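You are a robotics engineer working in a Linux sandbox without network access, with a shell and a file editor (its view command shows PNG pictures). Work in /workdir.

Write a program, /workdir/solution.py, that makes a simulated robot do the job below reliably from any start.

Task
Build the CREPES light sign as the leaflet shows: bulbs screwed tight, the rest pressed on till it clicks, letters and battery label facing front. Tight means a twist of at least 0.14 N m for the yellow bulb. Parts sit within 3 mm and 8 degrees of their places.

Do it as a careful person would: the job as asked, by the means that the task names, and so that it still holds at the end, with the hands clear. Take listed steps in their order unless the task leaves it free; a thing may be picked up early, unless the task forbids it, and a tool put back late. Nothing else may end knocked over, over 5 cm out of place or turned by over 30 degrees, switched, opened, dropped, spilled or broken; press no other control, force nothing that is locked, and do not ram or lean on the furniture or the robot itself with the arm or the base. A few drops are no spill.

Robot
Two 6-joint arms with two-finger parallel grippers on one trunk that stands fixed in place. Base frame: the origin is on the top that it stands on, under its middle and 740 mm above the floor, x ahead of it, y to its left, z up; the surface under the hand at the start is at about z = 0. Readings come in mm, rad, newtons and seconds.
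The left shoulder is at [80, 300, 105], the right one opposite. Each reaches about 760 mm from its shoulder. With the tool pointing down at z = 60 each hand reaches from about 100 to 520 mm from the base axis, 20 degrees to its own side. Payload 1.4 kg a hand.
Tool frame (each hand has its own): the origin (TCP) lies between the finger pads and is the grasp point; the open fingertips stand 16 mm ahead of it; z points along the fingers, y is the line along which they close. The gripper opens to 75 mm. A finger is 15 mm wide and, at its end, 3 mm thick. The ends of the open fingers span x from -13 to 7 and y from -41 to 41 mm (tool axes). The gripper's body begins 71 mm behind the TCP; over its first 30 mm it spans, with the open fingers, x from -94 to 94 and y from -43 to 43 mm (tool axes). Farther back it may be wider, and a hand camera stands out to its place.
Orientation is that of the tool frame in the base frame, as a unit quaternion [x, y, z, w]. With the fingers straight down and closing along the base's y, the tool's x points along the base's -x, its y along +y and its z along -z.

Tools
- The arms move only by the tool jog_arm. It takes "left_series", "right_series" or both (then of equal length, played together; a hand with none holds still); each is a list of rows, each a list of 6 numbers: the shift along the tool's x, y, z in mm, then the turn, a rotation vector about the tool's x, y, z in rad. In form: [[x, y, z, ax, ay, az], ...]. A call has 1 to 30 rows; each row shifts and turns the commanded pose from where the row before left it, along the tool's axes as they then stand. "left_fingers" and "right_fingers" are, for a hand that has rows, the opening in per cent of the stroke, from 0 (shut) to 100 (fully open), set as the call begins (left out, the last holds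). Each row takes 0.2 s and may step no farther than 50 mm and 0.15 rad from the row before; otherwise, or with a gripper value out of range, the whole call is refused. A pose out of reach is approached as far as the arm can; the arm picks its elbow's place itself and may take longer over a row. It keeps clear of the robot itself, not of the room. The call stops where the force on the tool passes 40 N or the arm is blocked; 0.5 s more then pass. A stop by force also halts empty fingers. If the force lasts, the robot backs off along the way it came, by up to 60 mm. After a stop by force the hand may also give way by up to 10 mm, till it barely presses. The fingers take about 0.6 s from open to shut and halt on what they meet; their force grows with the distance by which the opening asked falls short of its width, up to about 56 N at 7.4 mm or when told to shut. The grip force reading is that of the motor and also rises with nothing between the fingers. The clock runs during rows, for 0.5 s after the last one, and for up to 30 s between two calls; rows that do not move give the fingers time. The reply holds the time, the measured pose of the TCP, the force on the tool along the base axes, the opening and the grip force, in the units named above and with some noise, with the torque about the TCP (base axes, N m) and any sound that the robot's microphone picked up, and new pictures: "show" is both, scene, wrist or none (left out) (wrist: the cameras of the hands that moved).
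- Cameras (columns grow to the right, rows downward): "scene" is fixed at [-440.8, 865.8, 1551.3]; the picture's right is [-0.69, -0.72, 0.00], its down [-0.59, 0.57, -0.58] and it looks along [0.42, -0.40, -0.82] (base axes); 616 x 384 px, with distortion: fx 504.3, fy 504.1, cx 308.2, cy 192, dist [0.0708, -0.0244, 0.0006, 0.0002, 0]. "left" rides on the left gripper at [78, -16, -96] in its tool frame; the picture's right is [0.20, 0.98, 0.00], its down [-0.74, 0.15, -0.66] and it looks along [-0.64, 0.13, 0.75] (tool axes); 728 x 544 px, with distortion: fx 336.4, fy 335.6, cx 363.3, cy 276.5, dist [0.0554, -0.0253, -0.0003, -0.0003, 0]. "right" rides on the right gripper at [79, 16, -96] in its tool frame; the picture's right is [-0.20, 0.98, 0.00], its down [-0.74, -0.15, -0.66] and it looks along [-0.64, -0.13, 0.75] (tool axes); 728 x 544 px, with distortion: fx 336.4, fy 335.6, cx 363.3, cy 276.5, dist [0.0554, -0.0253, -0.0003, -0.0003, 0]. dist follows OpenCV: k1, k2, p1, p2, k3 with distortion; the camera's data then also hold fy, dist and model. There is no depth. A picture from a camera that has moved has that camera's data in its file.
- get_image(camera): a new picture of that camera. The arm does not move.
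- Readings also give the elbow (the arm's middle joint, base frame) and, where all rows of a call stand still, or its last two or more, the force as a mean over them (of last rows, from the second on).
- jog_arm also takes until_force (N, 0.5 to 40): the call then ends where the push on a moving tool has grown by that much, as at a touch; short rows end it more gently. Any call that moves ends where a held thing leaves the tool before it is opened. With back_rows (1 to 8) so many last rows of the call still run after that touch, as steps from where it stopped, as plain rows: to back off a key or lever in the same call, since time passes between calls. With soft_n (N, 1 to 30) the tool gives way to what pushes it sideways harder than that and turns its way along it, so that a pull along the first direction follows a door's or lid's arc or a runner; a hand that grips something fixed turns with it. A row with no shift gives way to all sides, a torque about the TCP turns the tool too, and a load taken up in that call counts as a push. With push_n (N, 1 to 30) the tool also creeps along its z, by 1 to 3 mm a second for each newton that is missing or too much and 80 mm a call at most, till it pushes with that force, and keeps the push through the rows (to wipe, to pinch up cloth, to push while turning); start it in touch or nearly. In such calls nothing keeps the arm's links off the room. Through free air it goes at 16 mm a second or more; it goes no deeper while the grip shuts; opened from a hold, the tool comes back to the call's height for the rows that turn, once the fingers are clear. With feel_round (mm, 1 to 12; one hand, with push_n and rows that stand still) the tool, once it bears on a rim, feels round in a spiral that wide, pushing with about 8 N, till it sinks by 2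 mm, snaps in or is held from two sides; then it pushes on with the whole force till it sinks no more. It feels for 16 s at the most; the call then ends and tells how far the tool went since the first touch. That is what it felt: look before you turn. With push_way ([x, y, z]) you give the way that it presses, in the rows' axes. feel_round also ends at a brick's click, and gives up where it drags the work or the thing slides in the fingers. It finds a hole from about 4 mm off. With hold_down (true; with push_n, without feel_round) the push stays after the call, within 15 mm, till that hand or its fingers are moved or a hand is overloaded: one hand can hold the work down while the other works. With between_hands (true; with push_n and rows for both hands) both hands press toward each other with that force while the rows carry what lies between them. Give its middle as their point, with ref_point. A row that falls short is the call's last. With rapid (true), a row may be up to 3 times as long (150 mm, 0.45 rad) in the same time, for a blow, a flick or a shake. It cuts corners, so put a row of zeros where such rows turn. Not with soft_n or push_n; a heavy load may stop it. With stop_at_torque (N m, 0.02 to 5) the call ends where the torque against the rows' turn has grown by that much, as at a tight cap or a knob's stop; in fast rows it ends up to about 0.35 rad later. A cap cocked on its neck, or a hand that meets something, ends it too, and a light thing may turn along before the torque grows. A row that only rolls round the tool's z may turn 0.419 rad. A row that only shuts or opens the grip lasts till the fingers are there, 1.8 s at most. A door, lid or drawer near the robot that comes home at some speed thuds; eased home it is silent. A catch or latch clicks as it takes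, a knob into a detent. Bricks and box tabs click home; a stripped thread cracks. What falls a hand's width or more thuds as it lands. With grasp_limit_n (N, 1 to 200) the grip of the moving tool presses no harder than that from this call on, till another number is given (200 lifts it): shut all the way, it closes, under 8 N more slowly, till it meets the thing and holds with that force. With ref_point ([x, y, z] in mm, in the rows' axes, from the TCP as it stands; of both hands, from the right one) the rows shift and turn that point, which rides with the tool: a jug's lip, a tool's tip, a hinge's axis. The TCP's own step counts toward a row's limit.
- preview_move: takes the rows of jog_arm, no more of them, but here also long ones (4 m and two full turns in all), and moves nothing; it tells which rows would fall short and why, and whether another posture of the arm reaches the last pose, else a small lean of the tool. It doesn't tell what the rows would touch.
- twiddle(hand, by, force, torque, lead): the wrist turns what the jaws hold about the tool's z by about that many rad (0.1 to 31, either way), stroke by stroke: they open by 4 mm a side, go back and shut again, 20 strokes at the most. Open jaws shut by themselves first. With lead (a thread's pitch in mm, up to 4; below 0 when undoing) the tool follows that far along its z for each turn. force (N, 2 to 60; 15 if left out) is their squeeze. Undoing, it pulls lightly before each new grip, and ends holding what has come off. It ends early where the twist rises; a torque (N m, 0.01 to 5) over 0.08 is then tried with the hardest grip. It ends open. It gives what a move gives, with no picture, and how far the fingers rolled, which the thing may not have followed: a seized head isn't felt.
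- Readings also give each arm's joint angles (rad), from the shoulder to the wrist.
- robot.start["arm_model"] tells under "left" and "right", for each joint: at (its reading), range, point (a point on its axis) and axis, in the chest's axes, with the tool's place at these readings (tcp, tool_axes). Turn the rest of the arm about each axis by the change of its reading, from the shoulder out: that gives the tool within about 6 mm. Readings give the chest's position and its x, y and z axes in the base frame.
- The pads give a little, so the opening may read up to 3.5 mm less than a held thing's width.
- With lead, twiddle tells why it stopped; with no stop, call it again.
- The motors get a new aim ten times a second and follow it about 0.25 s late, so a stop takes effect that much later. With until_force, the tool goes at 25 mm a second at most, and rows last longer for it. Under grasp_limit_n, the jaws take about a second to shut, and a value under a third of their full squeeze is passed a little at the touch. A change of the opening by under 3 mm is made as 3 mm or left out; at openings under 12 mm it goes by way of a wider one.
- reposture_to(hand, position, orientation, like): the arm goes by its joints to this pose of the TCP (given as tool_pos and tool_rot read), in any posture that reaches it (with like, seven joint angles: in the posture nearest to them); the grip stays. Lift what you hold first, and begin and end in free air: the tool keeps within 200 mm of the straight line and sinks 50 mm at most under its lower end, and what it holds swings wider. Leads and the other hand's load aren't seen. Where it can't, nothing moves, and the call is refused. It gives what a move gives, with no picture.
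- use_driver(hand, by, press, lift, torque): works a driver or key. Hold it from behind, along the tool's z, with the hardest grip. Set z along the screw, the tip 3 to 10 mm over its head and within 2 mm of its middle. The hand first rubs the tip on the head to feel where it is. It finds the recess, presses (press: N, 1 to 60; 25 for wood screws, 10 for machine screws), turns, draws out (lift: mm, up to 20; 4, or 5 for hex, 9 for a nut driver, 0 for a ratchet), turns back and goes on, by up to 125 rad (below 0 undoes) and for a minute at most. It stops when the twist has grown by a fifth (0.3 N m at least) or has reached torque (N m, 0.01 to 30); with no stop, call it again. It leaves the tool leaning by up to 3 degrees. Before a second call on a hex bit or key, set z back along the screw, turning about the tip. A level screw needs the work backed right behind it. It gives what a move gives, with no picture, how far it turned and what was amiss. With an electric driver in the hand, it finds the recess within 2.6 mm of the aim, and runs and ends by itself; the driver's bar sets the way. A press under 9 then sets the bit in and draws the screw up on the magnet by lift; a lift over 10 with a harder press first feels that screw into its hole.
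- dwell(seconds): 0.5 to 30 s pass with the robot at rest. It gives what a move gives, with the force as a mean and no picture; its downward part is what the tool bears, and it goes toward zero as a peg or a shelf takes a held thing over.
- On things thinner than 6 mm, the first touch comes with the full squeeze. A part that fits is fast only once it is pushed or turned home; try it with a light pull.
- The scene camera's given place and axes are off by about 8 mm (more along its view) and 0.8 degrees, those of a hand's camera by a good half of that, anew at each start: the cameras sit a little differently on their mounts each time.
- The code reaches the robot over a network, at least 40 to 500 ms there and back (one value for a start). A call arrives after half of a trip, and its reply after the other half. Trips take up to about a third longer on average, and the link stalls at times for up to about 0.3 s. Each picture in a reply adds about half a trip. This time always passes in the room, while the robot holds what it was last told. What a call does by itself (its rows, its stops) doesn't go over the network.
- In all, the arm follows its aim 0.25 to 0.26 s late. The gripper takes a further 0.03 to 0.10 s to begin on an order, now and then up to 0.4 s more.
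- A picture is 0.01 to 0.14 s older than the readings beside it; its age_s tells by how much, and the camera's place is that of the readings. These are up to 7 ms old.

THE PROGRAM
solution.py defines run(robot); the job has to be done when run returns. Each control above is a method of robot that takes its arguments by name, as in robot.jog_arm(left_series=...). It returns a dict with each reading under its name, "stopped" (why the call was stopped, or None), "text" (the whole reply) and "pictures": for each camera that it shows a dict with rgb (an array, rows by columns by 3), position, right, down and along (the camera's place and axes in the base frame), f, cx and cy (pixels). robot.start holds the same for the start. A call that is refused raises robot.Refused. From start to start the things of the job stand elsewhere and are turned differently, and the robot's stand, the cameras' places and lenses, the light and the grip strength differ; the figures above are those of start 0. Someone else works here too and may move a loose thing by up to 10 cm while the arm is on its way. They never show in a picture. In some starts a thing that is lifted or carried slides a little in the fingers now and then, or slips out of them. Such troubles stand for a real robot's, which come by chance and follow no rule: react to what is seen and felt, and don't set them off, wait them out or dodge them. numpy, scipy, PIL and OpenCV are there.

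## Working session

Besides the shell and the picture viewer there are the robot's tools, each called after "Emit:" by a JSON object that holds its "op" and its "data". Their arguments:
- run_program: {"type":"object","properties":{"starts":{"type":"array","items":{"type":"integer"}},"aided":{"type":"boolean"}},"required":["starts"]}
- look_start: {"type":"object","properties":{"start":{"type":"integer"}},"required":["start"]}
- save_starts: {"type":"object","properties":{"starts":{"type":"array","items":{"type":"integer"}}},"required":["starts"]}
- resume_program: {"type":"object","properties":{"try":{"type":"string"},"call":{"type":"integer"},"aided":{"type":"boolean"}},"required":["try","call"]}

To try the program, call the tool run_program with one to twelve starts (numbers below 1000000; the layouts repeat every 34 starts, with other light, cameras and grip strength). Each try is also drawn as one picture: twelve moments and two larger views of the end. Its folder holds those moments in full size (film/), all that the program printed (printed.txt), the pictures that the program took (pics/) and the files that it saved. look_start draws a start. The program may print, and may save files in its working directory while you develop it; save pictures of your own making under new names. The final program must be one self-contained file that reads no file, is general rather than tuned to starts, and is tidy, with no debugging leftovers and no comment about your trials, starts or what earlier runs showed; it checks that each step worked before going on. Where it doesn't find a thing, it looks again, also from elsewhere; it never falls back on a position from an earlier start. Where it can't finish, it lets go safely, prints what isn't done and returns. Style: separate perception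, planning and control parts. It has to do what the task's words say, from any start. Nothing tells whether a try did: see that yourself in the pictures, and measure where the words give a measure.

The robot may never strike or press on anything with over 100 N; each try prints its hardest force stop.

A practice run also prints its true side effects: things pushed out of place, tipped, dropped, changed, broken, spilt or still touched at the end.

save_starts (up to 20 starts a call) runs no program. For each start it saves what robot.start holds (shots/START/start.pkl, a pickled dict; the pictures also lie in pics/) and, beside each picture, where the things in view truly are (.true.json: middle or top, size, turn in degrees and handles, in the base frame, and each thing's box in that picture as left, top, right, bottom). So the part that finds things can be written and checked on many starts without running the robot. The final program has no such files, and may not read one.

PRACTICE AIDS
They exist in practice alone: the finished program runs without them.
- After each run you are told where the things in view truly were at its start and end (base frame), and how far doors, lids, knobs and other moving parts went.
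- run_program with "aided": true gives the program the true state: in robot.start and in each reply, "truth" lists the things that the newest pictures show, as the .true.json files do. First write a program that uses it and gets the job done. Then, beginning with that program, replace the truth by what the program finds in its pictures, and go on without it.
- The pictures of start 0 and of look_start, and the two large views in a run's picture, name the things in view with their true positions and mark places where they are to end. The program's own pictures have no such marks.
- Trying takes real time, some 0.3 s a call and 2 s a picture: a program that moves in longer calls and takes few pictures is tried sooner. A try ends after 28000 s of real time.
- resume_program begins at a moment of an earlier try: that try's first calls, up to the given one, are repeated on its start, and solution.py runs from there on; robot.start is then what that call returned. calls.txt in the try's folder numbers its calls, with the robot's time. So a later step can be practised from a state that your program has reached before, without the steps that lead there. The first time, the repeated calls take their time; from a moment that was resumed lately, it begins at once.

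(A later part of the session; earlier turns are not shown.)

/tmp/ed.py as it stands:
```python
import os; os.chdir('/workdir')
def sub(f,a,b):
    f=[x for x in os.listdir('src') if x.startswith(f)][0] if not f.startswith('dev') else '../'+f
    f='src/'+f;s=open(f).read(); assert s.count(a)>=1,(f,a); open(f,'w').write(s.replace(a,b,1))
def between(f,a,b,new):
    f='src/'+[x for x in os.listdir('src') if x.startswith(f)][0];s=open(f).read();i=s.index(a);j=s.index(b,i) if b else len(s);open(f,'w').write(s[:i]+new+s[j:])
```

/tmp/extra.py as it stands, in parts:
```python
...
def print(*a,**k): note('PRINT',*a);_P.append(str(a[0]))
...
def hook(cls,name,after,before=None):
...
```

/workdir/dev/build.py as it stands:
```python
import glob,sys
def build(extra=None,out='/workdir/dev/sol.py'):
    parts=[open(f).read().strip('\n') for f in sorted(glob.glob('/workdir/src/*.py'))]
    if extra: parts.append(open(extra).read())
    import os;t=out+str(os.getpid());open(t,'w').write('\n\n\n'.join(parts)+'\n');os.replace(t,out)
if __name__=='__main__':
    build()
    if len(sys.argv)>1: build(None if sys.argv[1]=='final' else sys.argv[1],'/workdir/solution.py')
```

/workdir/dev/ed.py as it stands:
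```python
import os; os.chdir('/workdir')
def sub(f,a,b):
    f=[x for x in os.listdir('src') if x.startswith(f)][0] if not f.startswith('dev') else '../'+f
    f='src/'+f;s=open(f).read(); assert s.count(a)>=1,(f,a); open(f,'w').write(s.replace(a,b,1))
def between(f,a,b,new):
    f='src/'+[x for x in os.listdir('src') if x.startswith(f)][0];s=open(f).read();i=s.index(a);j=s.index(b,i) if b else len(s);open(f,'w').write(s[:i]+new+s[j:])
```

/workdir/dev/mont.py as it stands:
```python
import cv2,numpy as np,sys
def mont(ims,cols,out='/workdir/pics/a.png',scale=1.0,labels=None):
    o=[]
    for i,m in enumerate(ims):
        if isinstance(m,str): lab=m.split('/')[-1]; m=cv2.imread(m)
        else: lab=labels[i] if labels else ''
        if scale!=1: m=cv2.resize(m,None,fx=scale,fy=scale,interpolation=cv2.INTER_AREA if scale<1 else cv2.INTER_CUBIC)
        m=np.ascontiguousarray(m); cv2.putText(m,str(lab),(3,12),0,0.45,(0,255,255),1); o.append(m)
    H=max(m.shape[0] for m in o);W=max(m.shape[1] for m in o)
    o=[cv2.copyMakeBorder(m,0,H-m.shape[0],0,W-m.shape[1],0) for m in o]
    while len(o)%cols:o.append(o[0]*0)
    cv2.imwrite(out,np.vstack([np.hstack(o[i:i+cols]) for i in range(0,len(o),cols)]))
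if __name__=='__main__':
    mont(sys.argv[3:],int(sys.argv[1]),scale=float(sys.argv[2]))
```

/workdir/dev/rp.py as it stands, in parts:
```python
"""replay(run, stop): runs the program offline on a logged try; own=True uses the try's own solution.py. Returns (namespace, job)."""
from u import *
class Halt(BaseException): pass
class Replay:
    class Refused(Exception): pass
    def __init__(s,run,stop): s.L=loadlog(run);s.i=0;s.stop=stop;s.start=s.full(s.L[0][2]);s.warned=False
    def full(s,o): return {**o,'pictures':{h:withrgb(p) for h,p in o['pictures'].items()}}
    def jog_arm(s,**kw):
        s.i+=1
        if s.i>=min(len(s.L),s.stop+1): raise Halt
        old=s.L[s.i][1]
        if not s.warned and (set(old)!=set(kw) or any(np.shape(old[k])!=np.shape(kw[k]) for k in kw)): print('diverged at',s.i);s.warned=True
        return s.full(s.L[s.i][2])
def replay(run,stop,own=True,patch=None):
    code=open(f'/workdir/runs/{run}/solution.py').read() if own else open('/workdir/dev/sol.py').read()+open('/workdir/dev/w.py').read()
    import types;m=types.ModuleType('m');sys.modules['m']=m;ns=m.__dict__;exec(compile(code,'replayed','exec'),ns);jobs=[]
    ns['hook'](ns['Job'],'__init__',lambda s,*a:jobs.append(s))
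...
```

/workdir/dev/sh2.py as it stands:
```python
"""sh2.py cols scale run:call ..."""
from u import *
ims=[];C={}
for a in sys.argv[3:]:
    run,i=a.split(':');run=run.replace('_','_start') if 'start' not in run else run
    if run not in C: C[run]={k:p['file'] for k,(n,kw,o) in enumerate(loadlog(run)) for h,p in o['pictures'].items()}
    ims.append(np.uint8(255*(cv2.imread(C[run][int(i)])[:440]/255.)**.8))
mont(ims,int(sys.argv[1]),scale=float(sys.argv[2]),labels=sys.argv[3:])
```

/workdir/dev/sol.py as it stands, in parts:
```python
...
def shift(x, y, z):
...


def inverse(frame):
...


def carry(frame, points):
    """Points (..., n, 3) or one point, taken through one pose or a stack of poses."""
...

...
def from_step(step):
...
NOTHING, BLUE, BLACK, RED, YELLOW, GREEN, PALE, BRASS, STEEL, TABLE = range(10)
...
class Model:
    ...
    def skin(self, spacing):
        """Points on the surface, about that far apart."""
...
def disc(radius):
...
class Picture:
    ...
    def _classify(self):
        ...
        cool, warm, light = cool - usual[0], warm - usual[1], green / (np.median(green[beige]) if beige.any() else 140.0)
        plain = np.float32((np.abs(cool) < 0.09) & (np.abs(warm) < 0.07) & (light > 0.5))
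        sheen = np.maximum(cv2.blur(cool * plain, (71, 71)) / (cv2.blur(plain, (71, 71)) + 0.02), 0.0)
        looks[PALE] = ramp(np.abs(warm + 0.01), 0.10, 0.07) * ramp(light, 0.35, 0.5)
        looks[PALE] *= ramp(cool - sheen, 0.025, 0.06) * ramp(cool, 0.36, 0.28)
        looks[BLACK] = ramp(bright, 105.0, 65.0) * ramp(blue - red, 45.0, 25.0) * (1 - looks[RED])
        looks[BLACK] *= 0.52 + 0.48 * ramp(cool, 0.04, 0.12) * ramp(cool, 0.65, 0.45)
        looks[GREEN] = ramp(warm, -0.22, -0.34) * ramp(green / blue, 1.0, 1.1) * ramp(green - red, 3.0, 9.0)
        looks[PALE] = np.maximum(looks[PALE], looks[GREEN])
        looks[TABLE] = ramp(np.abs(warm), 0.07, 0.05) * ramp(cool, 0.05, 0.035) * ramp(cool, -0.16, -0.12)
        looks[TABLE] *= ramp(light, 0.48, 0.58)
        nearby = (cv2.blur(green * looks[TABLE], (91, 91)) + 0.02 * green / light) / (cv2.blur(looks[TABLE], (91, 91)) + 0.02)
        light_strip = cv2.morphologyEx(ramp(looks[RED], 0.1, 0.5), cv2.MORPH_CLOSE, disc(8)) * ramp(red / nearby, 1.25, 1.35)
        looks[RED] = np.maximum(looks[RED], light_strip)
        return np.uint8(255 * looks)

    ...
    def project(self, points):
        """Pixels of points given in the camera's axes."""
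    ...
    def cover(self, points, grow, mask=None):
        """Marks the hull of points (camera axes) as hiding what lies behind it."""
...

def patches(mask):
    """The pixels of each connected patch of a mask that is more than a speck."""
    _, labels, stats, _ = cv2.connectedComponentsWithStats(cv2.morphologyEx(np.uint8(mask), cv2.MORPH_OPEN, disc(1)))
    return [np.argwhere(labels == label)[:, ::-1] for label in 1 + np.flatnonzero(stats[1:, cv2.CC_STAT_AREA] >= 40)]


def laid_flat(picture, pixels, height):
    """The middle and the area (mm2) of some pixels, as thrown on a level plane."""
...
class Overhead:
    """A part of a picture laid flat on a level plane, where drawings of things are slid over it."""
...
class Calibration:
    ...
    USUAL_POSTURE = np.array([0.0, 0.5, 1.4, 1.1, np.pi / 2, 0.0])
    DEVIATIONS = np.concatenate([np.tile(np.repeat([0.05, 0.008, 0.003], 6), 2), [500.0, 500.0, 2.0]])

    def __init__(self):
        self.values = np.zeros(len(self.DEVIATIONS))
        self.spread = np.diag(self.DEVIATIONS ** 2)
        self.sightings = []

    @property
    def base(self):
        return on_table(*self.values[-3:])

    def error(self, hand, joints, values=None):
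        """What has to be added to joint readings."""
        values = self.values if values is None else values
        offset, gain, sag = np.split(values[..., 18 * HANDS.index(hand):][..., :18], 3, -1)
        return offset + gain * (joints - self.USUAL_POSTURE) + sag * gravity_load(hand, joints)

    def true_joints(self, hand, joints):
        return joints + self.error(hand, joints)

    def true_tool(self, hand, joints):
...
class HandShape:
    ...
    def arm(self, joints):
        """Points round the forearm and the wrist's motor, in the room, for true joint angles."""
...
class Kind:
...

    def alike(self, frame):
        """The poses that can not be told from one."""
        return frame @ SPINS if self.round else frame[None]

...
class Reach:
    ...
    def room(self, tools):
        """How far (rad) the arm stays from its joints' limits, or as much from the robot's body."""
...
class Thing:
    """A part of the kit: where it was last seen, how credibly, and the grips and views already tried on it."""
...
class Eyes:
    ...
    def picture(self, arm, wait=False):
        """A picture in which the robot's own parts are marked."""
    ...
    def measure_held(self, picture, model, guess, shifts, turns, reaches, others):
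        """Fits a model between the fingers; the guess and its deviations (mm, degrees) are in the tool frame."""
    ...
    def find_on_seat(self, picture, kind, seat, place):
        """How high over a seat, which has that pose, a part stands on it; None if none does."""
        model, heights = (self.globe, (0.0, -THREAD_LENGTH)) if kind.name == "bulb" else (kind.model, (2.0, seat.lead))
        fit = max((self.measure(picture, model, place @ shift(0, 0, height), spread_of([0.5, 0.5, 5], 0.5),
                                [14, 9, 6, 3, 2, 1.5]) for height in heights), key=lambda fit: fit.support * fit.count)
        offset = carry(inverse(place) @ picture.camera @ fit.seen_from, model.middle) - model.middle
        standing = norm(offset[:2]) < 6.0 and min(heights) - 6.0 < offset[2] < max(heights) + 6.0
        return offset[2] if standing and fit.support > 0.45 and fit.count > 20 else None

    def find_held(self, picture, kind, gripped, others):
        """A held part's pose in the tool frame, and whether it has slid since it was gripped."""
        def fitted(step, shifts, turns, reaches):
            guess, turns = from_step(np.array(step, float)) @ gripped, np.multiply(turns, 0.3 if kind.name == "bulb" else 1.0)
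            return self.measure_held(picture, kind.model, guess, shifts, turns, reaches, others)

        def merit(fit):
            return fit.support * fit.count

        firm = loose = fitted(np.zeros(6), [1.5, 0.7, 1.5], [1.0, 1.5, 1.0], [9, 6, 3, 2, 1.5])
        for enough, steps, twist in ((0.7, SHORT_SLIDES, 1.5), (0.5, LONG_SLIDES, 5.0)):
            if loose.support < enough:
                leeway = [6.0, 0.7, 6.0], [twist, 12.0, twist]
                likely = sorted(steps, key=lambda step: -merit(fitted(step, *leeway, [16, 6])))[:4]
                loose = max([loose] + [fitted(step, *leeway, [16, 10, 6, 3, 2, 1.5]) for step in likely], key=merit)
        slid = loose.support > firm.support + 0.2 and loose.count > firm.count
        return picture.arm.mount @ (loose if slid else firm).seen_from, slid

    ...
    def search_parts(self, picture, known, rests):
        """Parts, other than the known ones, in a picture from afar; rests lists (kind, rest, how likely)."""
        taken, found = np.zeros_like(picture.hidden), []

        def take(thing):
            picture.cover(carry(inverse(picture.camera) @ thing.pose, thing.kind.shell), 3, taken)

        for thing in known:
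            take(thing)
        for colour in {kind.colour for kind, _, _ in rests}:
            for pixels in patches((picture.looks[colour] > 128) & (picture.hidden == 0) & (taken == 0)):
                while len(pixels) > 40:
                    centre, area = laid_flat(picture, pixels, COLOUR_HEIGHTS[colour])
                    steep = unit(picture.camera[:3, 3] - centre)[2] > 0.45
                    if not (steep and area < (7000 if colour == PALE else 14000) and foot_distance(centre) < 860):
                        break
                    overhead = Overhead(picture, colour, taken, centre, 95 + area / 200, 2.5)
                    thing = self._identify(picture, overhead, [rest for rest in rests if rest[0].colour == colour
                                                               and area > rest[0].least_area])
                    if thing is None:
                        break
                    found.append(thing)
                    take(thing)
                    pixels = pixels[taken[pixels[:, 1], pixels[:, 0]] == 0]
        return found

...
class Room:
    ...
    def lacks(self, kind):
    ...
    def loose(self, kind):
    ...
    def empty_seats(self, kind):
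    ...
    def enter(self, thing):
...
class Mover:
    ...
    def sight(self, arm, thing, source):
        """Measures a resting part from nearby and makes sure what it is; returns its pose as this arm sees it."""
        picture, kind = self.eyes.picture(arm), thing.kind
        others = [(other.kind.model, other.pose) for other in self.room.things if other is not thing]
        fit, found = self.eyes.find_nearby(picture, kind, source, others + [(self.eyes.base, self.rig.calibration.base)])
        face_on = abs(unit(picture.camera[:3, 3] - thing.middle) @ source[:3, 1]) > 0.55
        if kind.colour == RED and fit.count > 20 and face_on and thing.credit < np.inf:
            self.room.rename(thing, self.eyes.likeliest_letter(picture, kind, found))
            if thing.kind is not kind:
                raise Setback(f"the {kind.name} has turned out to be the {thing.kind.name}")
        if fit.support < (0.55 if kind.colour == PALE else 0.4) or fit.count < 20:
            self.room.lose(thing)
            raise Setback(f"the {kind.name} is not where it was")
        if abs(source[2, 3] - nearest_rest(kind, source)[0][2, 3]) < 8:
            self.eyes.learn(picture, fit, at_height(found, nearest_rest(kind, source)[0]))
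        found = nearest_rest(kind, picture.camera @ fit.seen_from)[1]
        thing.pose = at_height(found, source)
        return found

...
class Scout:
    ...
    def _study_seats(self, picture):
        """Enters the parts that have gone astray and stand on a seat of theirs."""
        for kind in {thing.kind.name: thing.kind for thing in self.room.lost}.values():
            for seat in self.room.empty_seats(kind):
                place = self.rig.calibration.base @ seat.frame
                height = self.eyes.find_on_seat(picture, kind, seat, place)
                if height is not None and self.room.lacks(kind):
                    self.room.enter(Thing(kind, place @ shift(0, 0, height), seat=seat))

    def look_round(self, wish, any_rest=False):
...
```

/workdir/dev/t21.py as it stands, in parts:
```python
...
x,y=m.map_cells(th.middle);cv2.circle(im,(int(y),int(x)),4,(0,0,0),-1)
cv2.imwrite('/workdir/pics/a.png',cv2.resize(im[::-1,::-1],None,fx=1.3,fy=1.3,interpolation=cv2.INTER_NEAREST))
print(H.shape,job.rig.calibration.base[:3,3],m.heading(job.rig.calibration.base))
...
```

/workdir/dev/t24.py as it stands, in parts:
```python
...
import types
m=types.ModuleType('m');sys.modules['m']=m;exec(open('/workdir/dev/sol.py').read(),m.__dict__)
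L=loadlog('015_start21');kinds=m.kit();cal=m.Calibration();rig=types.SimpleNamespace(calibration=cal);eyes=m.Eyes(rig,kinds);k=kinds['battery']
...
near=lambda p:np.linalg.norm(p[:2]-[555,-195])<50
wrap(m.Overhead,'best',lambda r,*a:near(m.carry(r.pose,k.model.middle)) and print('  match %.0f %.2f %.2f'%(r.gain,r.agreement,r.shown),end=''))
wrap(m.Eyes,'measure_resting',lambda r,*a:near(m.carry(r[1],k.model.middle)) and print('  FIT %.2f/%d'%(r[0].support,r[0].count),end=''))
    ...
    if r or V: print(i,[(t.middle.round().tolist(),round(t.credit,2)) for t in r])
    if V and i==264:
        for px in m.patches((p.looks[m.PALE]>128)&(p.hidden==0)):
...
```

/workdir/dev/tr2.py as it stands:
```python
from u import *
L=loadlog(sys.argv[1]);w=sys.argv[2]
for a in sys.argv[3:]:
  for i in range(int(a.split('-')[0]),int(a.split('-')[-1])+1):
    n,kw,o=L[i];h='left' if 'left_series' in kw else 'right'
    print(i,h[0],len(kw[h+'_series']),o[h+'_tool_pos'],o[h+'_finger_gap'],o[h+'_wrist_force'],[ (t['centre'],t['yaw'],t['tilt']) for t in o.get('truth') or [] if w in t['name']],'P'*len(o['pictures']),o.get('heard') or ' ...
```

```bash
cd /workdir/dev; cat > /tmp/e.py <<'E'
import sys;sys.path.insert(0,'/workdir/dev')
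from ed import *
sub('40',"looks[PALE] = np.maximum(looks[PALE], looks[GREEN])","looks[PALE] = np.maximum(looks[PALE], cv2.dilate(cv2.morphologyEx(looks[GREEN], cv2.MORPH_CLOSE, disc(4)), disc(2)))")
sub('75',"overhead = Overhead(picture, colour, taken, centre, 95 + area / 200, 2.5)","overhead = Overhead(picture, colour, taken, centre, (65 if colour == PALE else 95) + area / 200, 2.5)")
sub('75',"return offset[2] if standing and fit.support > 0.45 and fit.count > 20 else None","return offset[2] if standing and fit.support > kind.least_support + 0.05 and fit.count > 20 else None")
sub('80',"if fit.support < (0.55 if kind.colour == PALE else 0.4) or fit.count < 20:","if fit.support < kind.least_support or fit.count < 20:")
sub('55',"""    def alike(self, frame):""","""    @property
    def least_support(self):
        \"\"\"The share of its edges that a picture must show; pale parts are easily mimicked by glare.\"\"\"
        return 0.55 if self.colour == PALE else 0.4

    def alike(self, frame):""")
sub('81',"""        for kind in {thing.kind.name: thing.kind for thing in self.room.lost}.values():
            for seat in self.room.empty_seats(kind):
                place = self.rig.calibration.base @ seat.frame
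                height = self.eyes.find_on_seat(picture, kind, seat, place)
                if height is not None and self.room.lacks(kind):
                    self.room.enter(Thing(kind, place @ shift(0, 0, height), seat=seat))
""","""        for thing in self.room.lost:
            for seat in self.room.empty_seats(thing.kind):
                place = self.rig.calibration.base @ seat.frame
                if self.room.lacks(thing.kind) and norm((thing.middle - place[:3, 3])[:2]) < 130.0:
                    height = self.eyes.find_on_seat(picture, thing.kind, seat, place)
                    if height is not None:
                        self.room.enter(Thing(thing.kind, place @ shift(0, 0, height), seat=seat))
""")
E
python3 /tmp/e.py; python3 build.py; python3 t24.py; python3 t24.py -v | grep -v patch | cut -c1-420; grep -n "least_support\|0.45" ../src/8[25]*.py
```

```text
278 [([632.0, 70.0, 10.0], np.float64(0.02))]
299 [([612.0, -25.0, 14.0], np.float64(0.01))]
306 [([539.0, -184.0, 7.0], np.float64(0.18))]
307 [([559.0, -197.0, -0.0], np.float64(0.77))]
310 [([553.0, -197.0, 1.0], np.float64(0.57))]
264 []
[('E', [366.0, 232.0, 16.0]), ('S', [460.0, 442.0, 16.0]), ('C', [480.0, 305.0, 16.0])] 0.318926248383969
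265 []
267 []
  match 2420 0.95 1.00  match 954 0.72 1.00  match 2429 0.95 1.00  match 916 0.73 1.00  match 1618 0.87 1.00  match 1599 0.86 1.00  FIT 0.91/120  alone True  FIT 0.91/120307 [([559.0, -197.0, -0.0], np.float64(0.77))]
../src/82_fitting.py:29:            if fit.shown <= 40 or fit.support > 0.45 and steady or not looks_left:
../src/82_fitting.py:40:        if fit.support < 0.45 or fit.count < 25 or angle > 0.06:
```

```bash
cd /workdir/dev; sed -i 's/^near=.*/near=lambda p:np.linalg.norm(p[:2]-[555,-195])<150/' t24.py; sed -i "s/print('  match %.0f %.2f %.2f'%(r.gain,r.agreement,r.shown),end='')/print('  match %.0f %.2f %.2f'%(r.gain,r.agreement,r.shown),r.pose[:2,3].round(),end='')/" t24.py; sed -i "s/^    if V and i==264:/    if V: print('known',[(n,q[:3,3].round().tolist()) for n,q in known if near(q[:3,3])],cam[:3,3].round())\n    if 0:/" t24.py; python3 t24.py -v | cut -c1-520
```

```text
264 []
known [] [ 452. -314.  310.]
265 []
known [] [ 374. -163.  276.]
267 []
known [] [ 349. -128.  405.]
  match 2420 0.95 1.00 [ 579. -174.]  match 954 0.72 1.00 [ 528. -211.]  match 2429 0.95 1.00 [ 522. -223.]  match 916 0.73 1.00 [ 528. -211.]  match 1618 0.87 1.00 [ 524. -230.]  match 1599 0.86 1.00 [ 572. -172.]  FIT 0.91/120  alone True  FIT 0.91/120307 [([559.0, -197.0, -0.0], np.float64(0.77))]
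known [] [ 480. -215.  283.]
```

```bash
cd /workdir/dev; cat >> t24.py <<'E'
    if V and i==264:
        for n,q in known:
            t=np.zeros_like(hid);p.cover(m.carry(m.inverse(cam)@q,kinds[n].shell),3,t)
            if t.mean()>.01: print(n,t.mean())
        for px in m.patches((p.looks[m.PALE]>128)&(p.hidden==0)):
            c,a=m.laid_flat(p,px,24.)
            if near(c): print('   patch',c.round(),round(a),len(px))
        big=max(m.patches((p.looks[m.PALE]>128)&(p.hidden==0)),key=len);z=np.zeros_like(hid);z[big[:,1],big[:,0]]=255;cv2.imwrite('/workdir/pics/a.png',z[:440])
E
python3 t24.py -v | cut -c1-200 | head -9
```

```text
264 []
known [] [ 452. -314.  310.]
   patch [ 666. -203.   24.] 96 100
   patch [ 687. -174.   24.] 66 58
265 []
known [] [ 374. -163.  276.]
267 []
known [] [ 349. -128.  405.]
  match 2420 0.95 1.00 [ 579. -174.]  match 954 0.72 1.00 [ 528. -211.]  match 2429 0.95 1.00 [ 522. -223.]  match 916 0.73 1.00 [ 528. -211.]  match 1618 0.87 1.00 [ 524. -230.]  match 1599 0.86 1.00
```

```bash
cd /workdir/dev; cat > /tmp/e.py <<'E'
import sys;sys.path.insert(0,'/workdir/dev')
from ed import *
sub('42','''def patches(mask):
    """The pixels of each connected patch of a mask that is more than a speck."""
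    _, labels, stats, _ = cv2.connectedComponentsWithStats(cv2.morphologyEx(np.uint8(mask), cv2.MORPH_OPEN, disc(1)))
''','''def patches(mask, neck=1):
    """The pixels of each patch of a mask that is more than a speck; patches part where they are thinner than a neck."""
    _, labels, stats, _ = cv2.connectedComponentsWithStats(cv2.morphologyEx(np.uint8(mask), cv2.MORPH_OPEN, disc(neck)))
''')
sub('75','''        for colour in {kind.colour for kind, _, _ in rests}:
            for pixels in patches((picture.looks[colour] > 128) & (picture.hidden == 0) & (taken == 0)):
''','''        colours = sorted({kind.colour for kind, _, _ in rests})
        for colour, neck in [(colour, 1) for colour in colours] + [(PALE, 11)] * (PALE in colours):
            for pixels in patches((picture.looks[colour] > 128) & (picture.hidden == 0) & (taken == 0), neck):
''')
E
python3 /tmp/e.py; python3 build.py; time python3 t24.py; cat t10.py | head -30; ls t*.py | tr '\n' ' '
```

```text
264 [([557.0, -199.0, 13.0], np.float64(0.52))]
278 [([632.0, 70.0, 10.0], np.float64(0.02))]
299 [([612.0, -25.0, 14.0], np.float64(0.01))]
306 [([539.0, -184.0, 7.0], np.float64(0.18))]
307 [([559.0, -197.0, -0.0], np.float64(0.77))]
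310 [([553.0, -197.0, 1.0], np.float64(0.57))]
from lh import *
n=0;t0=time.process_time()
for run in sys.argv[1:]:
    for r in held('014_start'+run):
        E,p,_=setup(r);k=K[r['hold'][0]];T,slid=E.find_held(p,k,r['hold'][2],near(r,p));n+=1
        d=deg(to_step(T@inverse(r['result'][0])));t=true_mid(r)
        if slid or r['result'][1] or norm(d[:3])>1.5 or norm(d[3:])>1.5: print(run,r['i'],k.name,r['result'][1],slid,d.round(1),None if t is None else ((t-carry(r['result'][0],k.model.middle)).round(1),(t-carry(T,k.model.middle)).round(1)))
print(n,(time.process_time()-t0)/n)
t1.py t10.py t11.py t12.py t13.py t14.py t15.py t16.py t17.py t18.py t19.py t2.py t20.py t21.py t22.py t23.py t24.py t3.py t4.py t5.py t6.py t7.py t8.py t9.py tr2.py trace.py 
real	0m23.355s
user	0m23.016s
sys	0m0.253s
```

```bash
cd /workdir; grep -E "^(16[0-9]|17[0-6]) " runs/015_start23/notes.txt | cut -c1-150 | head -24; cat src/82*.py src/85*.py
```

```text
161 548s   held  [ 0.5 -0.4  0.1 -0.  -0.  -0. ] gap 37.40 11 0.43/43 0.66/38
161 548s   seat [ 0.6  1.1 10.4  0.4  0.1 -0. ] 0.78/323 moved [ 0.2  1.2 -0.3] TRUE [230.0, -139.0, 86.0] yaw -58.0 tilt 1
162 551s   held SLID [  0.7  -0.4   0.2   0.  -10.8   0. ] gap 37.40 11 0.45/44 0.72/45
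162 551s   seat [-9.3  0.5 11.7  0.1 10.9 -0. ] 0.76/324 moved [ 0.2  0.6 -0.4] TRUE [231.0, -140.0, 86.0] yaw -58.0 tilt 1
163 555s   held  [-0.5 -0.2  0.7  0.1 -0.   0. ] gap 37.40 1 0.84/48 0.84/48
163 555s   seat [ 0.2  0.9 10.7  0.2 -0.1  0. ] 0.75/289 moved [ 0.3  0.7 -0.2] TRUE [230.0, -138.0, 87.0] yaw -57.0 tilt 11
164 558s   sink [ 1.4  0.2  2.9 -0.2 -0.6  0. ] [1.9, -4.7, 13.0]
168 570s   seat  0.77/320 moved [ 0.4 -0.3  1. ] 
168 570s PRINT bulb 1: the bulb is not in its socket
170 580s look 273.00 ('left', [115.0, -97.0, 384.0])
170 580s things bul(281,-323)0.3*
170 580s PLAN bulb 1 [ 282. -323.   18.] r/48>[ 236. -136.   42.]u cpu 0.5
172 590s   sight bulb 0.78 61 [-0.4  2.9 -4.  -1.3  0.   0.2]
174 595s   took 38.20 [ 0.3  0.  -0.4 -0.1  0.2 -0.2] F [-1.0, -0.2, 0.1]
175 600s   held  [ 0.3 -0.5 -0.5  0.   0.  -0. ] gap 38.20 1 1.00/47 1.00/47
175 600s   seat [-3.6 -0.5 50.  -0.2  0.8  0. ] 0.75/419 moved [-0.3  1.1  0.5] TRUE [299.0, -117.0, 63.0] yaw -43.0 tilt 0
# ----------------------------------------------------------------------------------------------
# Control: pressing parts home
# ----------------------------------------------------------------------------------------------

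PUSHES = (18.0, 26.0, 33.0)
# Where to try a part that does not go in, in mm along and across the camera's line of sight.
NUDGES = ((0.0, 0.0), (1.6, 0.0), (-1.6, 0.0), (0.0, 1.6), (0.0, -1.6), (3.2, 0.0), (-3.2, 0.0))


class BaseAstray(Setback):
    """The sign's base is not where it was."""


class Fitter:
    """Lines a held part up with its seat on the base, lowers it and presses it till it clicks."""

    def __init__(self, mover):
        self.mover, self.rig, self.eyes, self.room = mover, mover.rig, mover.eyes, mover.room

    def sight_base(self, picture, seat):
        """A picture and its fit of the base; while that is not as expected, the arm may be swaying and looks again."""
        hold, known, last = self.mover.hold, self.rig.calibration.base @ seat.frame, None
        others = [(thing.kind.model, thing.pose) for thing in self.room.things if thing.seat]
        others += [(hold.thing.kind.model, hold.pose)] if hold else []
        for looks_left in (3, 2, 1, 0):
            fit = self.eyes.measure_base(picture, others)
            seen = picture.camera @ fit.seen_from @ seat.frame
            steady = apart(known, seen)[0] < 4.0 or last is not None and apart(last, seen)[0] < 1.0
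            if fit.shown <= 40 or fit.support > 0.45 and steady or not looks_left:
                return picture, fit
            picture, last = self.eyes.picture(picture.arm, wait=True), seen

    def locate(self, picture, seat):
        """A picture and a seat's pose as it shows it; if it shows too little of the base, as it is known."""
        calibration = self.rig.calibration
        picture, fit = self.sight_base(picture, seat)
        if fit.support < 0.3 and fit.shown > 40:
            raise BaseAstray("the base is not where it was")
        distance, angle = apart(calibration.base @ seat.frame, picture.camera @ fit.seen_from @ seat.frame)
        if fit.support < 0.45 or fit.count < 25 or angle > 0.06:
            return picture, calibration.base @ seat.frame
        if distance > 8.0:
            calibration.release_base()
        self.eyes.learn(picture, fit)
        self.room.follow_base()
        return picture, picture.camera @ fit.seen_from @ seat.frame

    def goal(self, seat):
        """Looks at the held part and its seat; returns the pose that the part is to have there."""
        hold = self.mover.hold
        picture = self.eyes.picture(hold.arm)
        self.mover.regard(picture)
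        _, goal = self.locate(picture, seat)
        if hold.thing.kind.round:
            goal = goal @ pose(turn(2, heading(inverse(goal) @ hold.pose)))
        reach, tool = self.mover.reach(hold.arm, hold.thing), hold.tool_for(goal)
        if reach.room(tool) < -0.04 or reach.clearance(tool, hold.grip.width) < -5.0:
            raise NoWay(f"the {hold.thing.kind.name} has slid too far in the fingers")
        return goal

    def approach(self, seat, target, lift):
        """Carries the held part to its seat, with a halt to look on the way down; returns its pose there."""
        self.mover.carry_over(target, lift, seat.lead + 11.0, 32.0)
        goal = self.goal(seat)
        self.mover.carry_over(goal, 0.0, seat.lead + 11.0)
        return goal

    def align(self, seat, descent, goal):
        """Brings the held part just over its seat by eye; returns the pose that it is to have there."""
        hold = self.mover.hold
        for count in range(6):
            self.mover.checked(descent.hover(hold.tool_for(shift(0, 0, seat.lead + 4.0) @ goal)))
            goal = self.goal(seat)
            error, leeway = to_step(inverse(goal) @ hold.pose), 1.0 + 0.3 * count
            if np.hypot(*error[:2]) < 0.6 * leeway and norm(error[3:]) < 0.016 * leeway:
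                return goal
        raise Setback(f"the {hold.thing.kind.name} could not be lined up")

    def entries(self, seat, goal, depth, within):
        """Lowers the held part till it is that near its goal, trying round it; yields the descent each time it is."""
        hold = self.mover.hold
        descent = Descent(hold.arm, hold.tool_for(goal))
        for along, across in NUDGES:
            goal = self.align(seat, descent, goal)
            sight = unit((goal - hold.arm.tool @ hold.arm.mount)[:3, 3] * [1, 1, 0])
            nudged = shift(*along * sight + across * np.cross(UP, sight)) @ goal
            if along or across:
                self.mover.checked(descent.hover(hold.tool_for(shift(0, 0, seat.lead + 4.0) @ nudged), look=False))
            self.mover.checked(descent.sink(hold.tool_for(shift(0, 0, -depth) @ nudged)))
            if (hold.pose - goal)[2, 3] < within and norm((hold.pose - nudged)[:2, 3]) < 6.0:
                yield descent, goal
            self.mover.checked(descent.sink(hold.tool_for(shift(0, 0, seat.lead + 8.0) @ nudged)))

    def press_home(self, seat, goal):
        """Presses the held part, which hangs over its seat, till it clicks, and lets go of it."""
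        hold, self.rig.heard = self.mover.hold, ""
        for descent, goal in self.entries(seat, goal, 0.0, 0.55 * seat.lead):
            tool = shift(0, 0, (goal - hold.pose)[2, 3]) @ hold.arm.tool
            for force in PUSHES:
                if self.rig.clicked or descent.bear(tool, (tool @ hold.in_tool)[:3, 3], force):
                    break
            descent.bear(tool, goal[:3, 3], 0.0)
            if self.rig.clicked:
                hold.thing.seated = True
                self.mover.let_go(goal, opening_for(hold.grip.width, True), seat)
                return
            self.mover.checked()
        raise Setback(f"the {hold.thing.kind.name} did not click home")
# ----------------------------------------------------------------------------------------------
# Control: screwing in a bulb
# ----------------------------------------------------------------------------------------------

STROKE_GAP = 2 * GLOBE_RADIUS + 17.0
# The squeeze (N) and the twist that ends a stroke (N m): for running the bulb down, and for making it tight.
SPINNING, TIGHTENING = (12.0, 0.2), (28.0, 0.33)


class Screwer:
    """Sets a bulb into its socket and turns it tight, stroke by stroke."""

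    def __init__(self, fitter):
        self.fitter, self.mover = fitter, fitter.mover
        self.rig, self.eyes, self.room = fitter.rig, fitter.eyes, fitter.room

    def set_in(self, seat, goal):
        """Stands the held bulb, which hangs over a socket, on its thread and lets go of it."""
        for _, goal in self.fitter.entries(seat, goal, 2.0, 3.5):
            self.mover.let_go(goal, STROKE_GAP, seat)
            return
        raise Setback("the bulb did not go into its socket")

    def inspect(self, arm, thing):
        """Measures a bulb in its socket; returns its pose and how far it has still to sink."""
        picture, socket = self.fitter.locate(self.eyes.picture(arm), thing.seat)
        rise = self.eyes.find_on_seat(picture, thing.kind, thing.seat, socket)
        if rise is None:
            thing.seat, thing.dropped = None, True
            self.room.lose(thing)
            raise Setback("the bulb is not in its socket")
        thing.pose = socket @ shift(0, 0, rise)
        return thing.pose, rise + THREAD_LENGTH

    def screw_tight(self, thing):
        """Turns a bulb that stands in its socket till the twist rises, and checks that it has gone down."""
        reaches, planned = self.mover.reaches(thing), thing.pose
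        hand, tools = best_stroke(reaches, planned, STROKE_GAP, [hand for hand, grip in thing.shunned if grip is None])
        if len(tools) < 6:
            raise Setback("there is no room to turn the bulb")
        thing.shunned.append((hand, None))
        arm = self.mover.working_arm(hand)
        self.mover.travel(arm, reaches[hand].joints(reaches[hand].eased(tools[0] @ shift(0, 0, -BACK_OFF))), STROKE_GAP)
        found, left = self.inspect(arm, thing)
        tools, sunk = shift(*(found - planned)[:3, 3]) @ tools, 0.0
        self.mover.move(arm, arm.line(arm.tool, tools[0], (12.0, 0.04)))
        tight = False
        while not tight and sunk < left + 6.0:
            turned, twisted = self.turn(arm, sinking(tools, sunk, left), FAST, *SPINNING)
            sunk += turned * THREAD_PITCH / (2 * np.pi)
            if twisted or sunk > left + 1.5:
                turned, tight = self.turn(arm, sinking(tools, sunk, left), STEADY, *TIGHTENING, span=12)
                sunk += 0.2 + turned * THREAD_PITCH / (2 * np.pi)
        if tight and sunk < left - 5.0:
            self.turn(arm, sinking(tools, sunk, left)[::-1], FAST, TIGHTENING[0], 1.0)
        self.mover.back_off(arm, look=True)
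        if self.inspect(arm, thing)[1] > 4.0 or not tight:
            raise Setback("the bulb has not turned tight")
        thing.seated = True

    def turn(self, arm, stroke, pace, squeeze, twist, span=None):
        """Swings the open hand back, grips the globe, turns it and opens; returns the angle and if the twist rose."""
        nearest = np.argmin(norm(to_step(inverse(arm.tool) @ stroke)[:, 3:], axis=1))
        first = max(min(nearest, len(stroke) - span), 0) if span else 0
        if nearest > first:
            self.mover.move(arm, paced(arm.as_read(stroke[first:nearest + 1][::-1]), SWIFT, True), rapid=True)
        arm.grip(0.0, grasp_limit_n=squeeze)
        if abs(arm.gap - 2 * GLOBE_RADIUS + 1.0) > 5.0:
            self.mover.back_off(arm, STROKE_GAP)
            raise Setback("the bulb was not gripped")
        stopped = arm.jog(paced(arm.as_read(stroke[first:][:span]), pace, True), stop_at_torque=twist)
        reached = np.argmin(norm(to_step(inverse(arm.tool) @ stroke)[:, 3:], axis=1))
        arm.grip(STROKE_GAP)
        return (reached - first) * SWEEP_STEP, "torque" in (stopped or "")
```

```bash
cd /workdir/dev; cat lh.py | head -40; grep -h "SLID" ../runs/015_start*/notes.txt | wc -l; for s in 17 18 19 20 21 23 24 25 26 27 28; do awk -v s=$s '/PLAN/{n=$4} /SLID/{print s, n, $0}' ../runs/015_start$s/notes.txt | cut -c1-130 | sed 's/  */ /g'; done
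```

```text
"""held dataset helpers"""
from lb import *
def held(run): return [r for r in load(run) if r['what']=='held']
def true_mid(r):
    """true middle of the held part in the tool frame (as calibrated)"""
    n=r['hold'][0];w={'bulb':'yellow'}.get(n,n if len(n)>1 else 'letter '+n.lower());T=[t for t in r['truth'] or [] if w in t['name']]
    mid=carry(r['tool']@r['hold'][1],K[n].model.middle)
    if not T: return None
    t=min(T,key=lambda t:norm(np.array(t['centre'])-mid));C=on_table(*r['values'][-3:])
    return carry(inverse(r['tool'])@C@inverse(r['B']),np.array(t['centre'],float))
def near(r,p): return [(K[n].model,T) for n,T,s in r['things'] if s and norm(carry(T,K[n].model.middle)-p.camera[:3,3])<150]
def show(cases,cols=4):
    ims=[]
    for run,i in cases:
        r=[r for r in held('014_start%d'%run) if r['i']==i][0];E,p,_=setup(r);k=K[r['hold'][0]];T,slid=E.find_held(p,k,r['hold'][2],near(r,p))
        t=true_mid(r);print(run,i,k.name,slid,None if t is None else (t-carry(T,k.model.middle)).round(1))
        p.hidden=p.body;im=draw(p,[(k.model,inverse(p.arm.mount)@T)],crop=(180,0,560,400));cv2.putText(im,'%d:%d'%(run,i),(3,14),0,.5,(0,255,255));ims.append(im)
    ims+=[ims[0]*0]*(-len(ims)%cols)
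    cv2.imwrite('/workdir/pics/a.png',np.vstack([np.hstack(ims[k:k+cols]) for k in range(0,len(ims),cols)]))
if __name__=='__main__': show([tuple(map(int,a.split(':'))) for a in sys.argv[1:]])
14
18 bulb 123 411s held SLID [ 1.1 0.1 12.8 0.5 -0.1 0. ] gap 37.20 11 0.25/35 0.70/80
18 letter 384 1297s held SLID [ 2. -0.1 10.5 0.2 -0.2 0.2] gap 19.60 11 0.46/89 0.67/125
19 letter 350 1118s held SLID [-0.9 -0.1 7.4 2.9 14.3 0.9] gap 50.10 11 0.06/21 0.61/125
21 34 156s held SLID [ 6.9 -0.2 -4.5 -2.4 -27.8 0.8] gap 39.20 11 0.34/38 0.59/59
21 letter 352 1098s held SLID [-1. -0.3 2.2 -2.4 5.1 4.7] gap 41.90 11 0.40/61 0.61/94
21 letter 393 1213s held SLID [-6.4 -0. 18.7 -0. 2.9 0.5] gap 19.40 11 0.39/68 0.88/161
23 bulb 162 551s held SLID [ 0.7 -0.4 0.2 0. -10.8 0. ] gap 37.40 11 0.45/44 0.72/45
23 letter 331 1108s held SLID [17.3 -0.3 2.1 -0.8 -2.2 1. ] gap 43.90 11 0.18/46 0.81/173
24 bulb 181 533s held SLID [-1.5 -0.3 6. -0. -1.8 0. ] gap 37.80 11 0.63/86 0.91/124
24 battery 289 871s held SLID [-5.5 -0.2 4.4 -0.6 1.2 -0.4] gap 39.70 11 0.70/63 0.90/81
27 battery 250 802s held SLID [-4.1 1.4 5.5 0.9 -4.4 0.7] gap 39.70 11 0.70/29 0.98/95
27 letter 314 991s held SLID [ 0.2 1.9 3.2 -1.5 -3.8 -2.6] gap 19.70 11 0.55/102 0.75/126
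27 letter 374 1174s held SLID [ 12.3 0.6 17.2 -3.1 -22.4 0.7] gap 19.40 11 0.27/44 0.87/146
28 battery 287 858s held SLID [-7.6 -0.6 6.9 0.4 0.8 1.9] gap 39.80 11 0.67/71 0.92/107
```

```bash
cd /workdir/dev; grep -n "def draw" -A12 u.py lb.py | head -30; cat > t25.py <<'E'
from rp import *
P=[]
def patch(m):
    m.hook(m.Eyes,'find_held',lambda s,r,b,p,k,g,o:P.append((m._S['i'],p,k,g,r)))
m,job=replay('015_start23',164,patch=patch)
ims=[]
for i,p,k,g,r in P:
    if i in(160,162,163):
        for T in (g,r[0])[:1+(i==162)]:
            im=np.uint8(255*(np.clip(p.rgb,0,255)/255)**.6)[:,:,::-1].copy();S=3;im=cv2.resize(im,None,fx=S,fy=S,interpolation=cv2.INTER_CUBIC)
            pts=m.carry(m.inverse(p.arm.mount)@T,k.model.skin(3));px=p.project(pts);own=k.model.skin(3)[:,2]<28
            for u,v in px[own]: cv2.circle(im,(int(S*u),int(S*v)),1,(0,0,255),-1)
            c=(px.mean(0)*S).astype(int);ims.append(im[max(c[1]-220,0):c[1]+220,c[0]-200:c[0]+200])
mont(ims,4,scale=.75)
E
python3 t25.py | tail -1
```

```text
u.py:15:def draw(pic,items,zoom=1,gamma=0.75,crop=None):
u.py-16-    im=np.uint8(255*(np.clip(pic.rgb[...,::-1],0,255)/255.)**gamma)
u.py-17-    im[pic.hidden>0]=im[pic.hidden>0]*0.8+[0,0,30]
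u.py-18-    im=cv2.resize(im,None,fx=zoom,fy=zoom,interpolation=cv2.INTER_CUBIC)
u.py-19-    for k,(m,T) in enumerate(items):
u.py-20-        c=Contour(m,T,pic)
u.py-21-        if not len(c.points): continue
u.py-22-        _,px,n=c.in_picture(T,pic); off,st=c.match(pic,px,n,1.5)
u.py-23-        for p,o,s in zip((px+.5)*zoom-.5,off,st):
u.py-24-            cv2.circle(im,(int(round(p[0])),int(round(p[1]))),0 if zoom<2 else 1,(0,255,0) if s>0.15 and abs(o)<1.5 else (255,0,255),-1)
u.py-25-    if crop is not None: im=im[max(0,int(crop[1]*zoom)):int(crop[3]*zoom),max(0,int(crop[0]*zoom)):int(crop[2]*zoom)]
u.py-26-    return im
u.py-27-def deg(s): s=np.array(s,float).copy(); s[...,3:]*=57.296; return s
164 558s real 54.89 cpu 55.21 0 prints, last: []
```

View /workdir/pics/a.png

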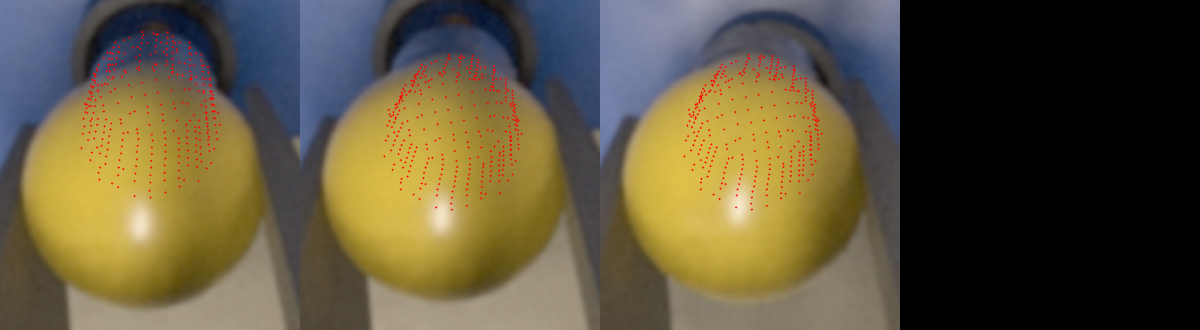

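```bash
cd /workdir; cat > /tmp/e.py <<'E'
import sys;sys.path.insert(0,'/workdir/dev')
from ed import *
sub('75','''        """A held part's pose in the tool frame, and whether it has slid since it was gripped."""
        def fitted(step, shifts, turns, reaches):
            guess, turns = from_step(np.array(step, float)) @ gripped, np.multiply(turns, 0.3 if kind.name == "bulb" else 1.0)
            return self.measure_held(picture, kind.model, guess, shifts, turns, reaches, others)
''','''        """A held part's pose in the tool frame, and whether it has slid; a bulb hangs from its globe and does not tilt."""
        def fitted(step, shifts, turns, reaches):
            if kind.name == "bulb":
                step, turns = np.multiply(step, [1, 1, 1, 0, 0, 0]), 0.35
            return self.measure_held(picture, kind.model, from_step(np.array(step, float)) @ gripped, shifts, turns, reaches, others)
''')
sub('75',"and loose.count > firm.count","and loose.count > 1.15 * firm.count")
E
python3 /tmp/e.py; grep -E "^(31[2-9]|32[0-9]|33[0-6]) " runs/015_start27/notes.txt | cut -c1-150 | sed 's/  */ /g'| grep -v " held \[" | head -40
```

```text
312 982s took 19.70 [-0.4 0. -1. 0. 0.1 0. ] F [-2.1, -0.7, -0.5]
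314 991s held SLID [ 0.2 1.9 3.2 -1.5 -3.8 -2.6] gap 19.70 11 0.55/102 0.75/126
314 991s seat [ 8.3 10.7 51.2 5.8 -4.7 3. ] 0.80/338 moved [-1.4 0.4 -0.6] TRUE [461.0, 144.0, 157.0] yaw -94.0 tilt 8
316 996s seat [-0.2 0.8 14.4 1. -0.5 -0.1] 0.87/200 moved [-0.6 0.1 -0.4] TRUE [455.0, 150.0, 120.0] yaw -97.0 tilt 2
317 998s seat [ 0.1 2.6 17.1 0.9 -0.2 0.1] 0.85/186 moved [ 0.3 -0.5 -0.4] TRUE [457.0, 150.0, 123.0] yaw -96.0 tilt 1
318 1000s seat [ 0.8 0.5 11.6 0.6 -0.3 0.5] 0.88/194 moved [ 0.6 -0.3 -0.2] TRUE [455.0, 149.0, 118.0] yaw -96.0 tilt 1
319 1004s seat [ 1.6 -0.3 15.5 0.7 -0.4 -0.5] 0.87/192 moved [-0.4 -0.1 -0.2] TRUE [454.0, 148.0, 122.0] yaw -97.0 tilt 1
320 1006s seat [ 1.1 0.7 15. 0.4 -0.2 0.5] 0.88/201 moved [-1. 0.4 -0.4] TRUE [455.0, 149.0, 121.0] yaw -96.0 tilt 1
321 1008s FORCE [0.8, 2.9, 14.6] sink
321 1008s sink [ 3.3 -1.4 8.2 0.3 -1.1 0.4] [0.8, 2.9, 14.6]
322 1010s sink [ 3.3 -2.2 16.6 0.1 -0.9 0.2] [-1.5, 0.2, -1.4]
323 1012s seat [ 2.4 -1. 12.6 0.3 -1.1 -0.1] 0.88/195 moved [-0.5 0.3 -0.3] TRUE [454.0, 148.0, 119.0] yaw -97.0 tilt 2
324 1014s seat [ 1. 1. 15.2 1. -0.7 0.1] 0.87/194 moved [-0.1 -0.1 0.1] TRUE [455.0, 149.0, 122.0] yaw -97.0 tilt 2
326 1018s RESUME
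326 1018s PRINT letter 2 (R): a move was cut short: something is in the way
330 1025s FORCE [2.3, 4.8, 23.7] resume
330 1025s RESUME
330 1025s PRINT R: a move was cut short: it fell short
332 1028s FORCE [1.5, 6.6, 23.3] resume
332 1028s RESUME
332 1028s PRINT R: a move was cut short: it fell short
334 1031s RESUME
336 1034s FORCE [2.2, 3.7, 15.6] put_down
```

```bash
cd /workdir; grep -E "^(33[4-9]|34[0-9]|35[0-9]) " runs/015_start27/notes.txt | cut -c1-130 | sed 's/  */ /g'| grep -v " held \[" | grep -v " seat " | head -14; cd dev; python3 tr2.py 015_start27 "letter r" 320-337 | cut -c1-130; python3 sh2.py 3 0.5 015_27:314 015_27:320 015_27:324 015_27:328 015_27:329 015_27:333 2>&1 | tail -1
```

```text
334 1031s RESUME
336 1034s FORCE [2.2, 3.7, 15.6] put_down
338 1037s put
338 1037s PLAN letter 2 (R) [181. 0. 44.] l/16>[463. 145. 62.]u cpu 1.4
339 1042s sight R 0.78 226 [-1.7 -0.8 2.8 -0.2 -0.6 -2.9]
341 1046s took 45.20 [ 0.3 0. -0.6 0. 0.2 -0. ] F [0.9, 0.0, 0.9]
348 1064s sink [-0.6 0.1 1.8 0.2 0. 0.1] [-3.2, 0.3, -2.4]
349 1066s bear 18.00 [-1. -1. -1.4 -0.1 0. 0.1] [0.9, -1.5, 17.2]
350 1067s REPLY heard: snap
350 1067s bear 26.00 [-0.9 -2.9 -4.5 -0.7 0.3 0. ] [-1.3, 0.0, 21.8]
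351 1069s bear 0.00 [-0.4 0.3 0.6 0.2 -0.1 0.1] [-3.8, 1.0, -7.0]
353 1071s DONE letter 2 (R)
353 1071s PLAN letter 3 (E) [370. 456. 13.] l/90>[222. 482. 16.]l l/70>[460. 500. 0.]u l/35>[459. 83. 62.]u cpu 20.6
354 1098s sight E 0.92 221 [-2.4 -0.5 0.7 -0.1 0.4 -0.1]
320 l 4 [460.2, 144.3, 152.7] 19.7 [-3.1, 1.0, -2.8] [([455.0, 149.0, 121.0], -96.0, 1)] P 
321 l 4 [458.1, 143.5, 145.8] 19.7 [0.8, 2.9, 14.6] [([454.0, 150.0, 116.0], -96.0, 2)]  
322 l 5 [457.6, 143.2, 154.3] 19.7 [-1.5, 0.2, -1.4] [([454.0, 150.0, 123.0], -96.0, 1)]  
323 l 4 [458.5, 144.0, 150.5] 19.7 [-0.3, 0.3, -0.3] [([454.0, 148.0, 119.0], -97.0, 2)] P 
324 l 4 [459.2, 144.3, 153.3] 19.7 [2.0, -0.3, 1.0] [([455.0, 149.0, 122.0], -97.0, 2)] P 
325 l 4 [457.9, 143.9, 149.1] 19.7 [2.4, -0.1, 1.5] [([454.0, 149.0, 117.0], -97.0, 1)] P 
326 l 1 [454.6, 144.5, 146.4] 19.7 [-0.1, 2.1, 8.4] [([452.0, 150.0, 116.0], -96.0, 5)]  
327 l 3 [451.9, 143.4, 179.6] 19.7 [1.3, 0.5, -0.5] [([452.0, 145.0, 149.0], -97.0, 11)]  
328 l 1 [451.9, 143.4, 179.6] 19.7 [0.5, -0.8, 0.0] [([452.0, 145.0, 149.0], -97.0, 11)] P 
329 l 14 [179.8, -4.9, 83.2] 19.7 [0.8, -1.6, 1.0] [([179.0, -3.0, 49.0], -153.0, 4)] P 
330 l 1 [178.2, -6.5, 77.4] 19.7 [2.3, 4.8, 23.7] [([180.0, -4.0, 45.0], -152.0, 6)]  
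331 l 5 [180.1, -5.2, 81.8] 19.7 [0.5, 0.3, -0.6] [([177.0, -2.0, 48.0], -139.0, 4)] P 
332 l 1 [179.7, -10.5, 76.6] 19.7 [1.5, 6.6, 23.3] [([179.0, -9.0, 45.0], -138.0, 7)]  
333 l 6 [182.0, -1.4, 87.4] 19.7 [1.2, -1.0, 0.2] [([177.0, 3.0, 54.0], -124.0, 2)] P 
334 l 1 [185.8, -4.6, 80.0] 19.7 [0.7, 0.5, 0.0] [([183.0, 1.0, 47.0], -124.0, 3)]  
335 l 1 [185.7, -4.6, 80.0] 19.7 [0.0, 0.4, 0.3] [([183.0, 1.0, 47.0], -124.0, 3)] P 
336 l 4 [179.7, 2.8, 75.7] 19.7 [2.2, 3.7, 15.6] [([176.0, 7.0, 44.0], -123.0, 1)]  
337 l 1 [180.1, 2.7, 72.0] 41.8 [1.0, 0.8, -0.4] [([176.0, 7.0, 44.0], -123.0, 0)]  
```

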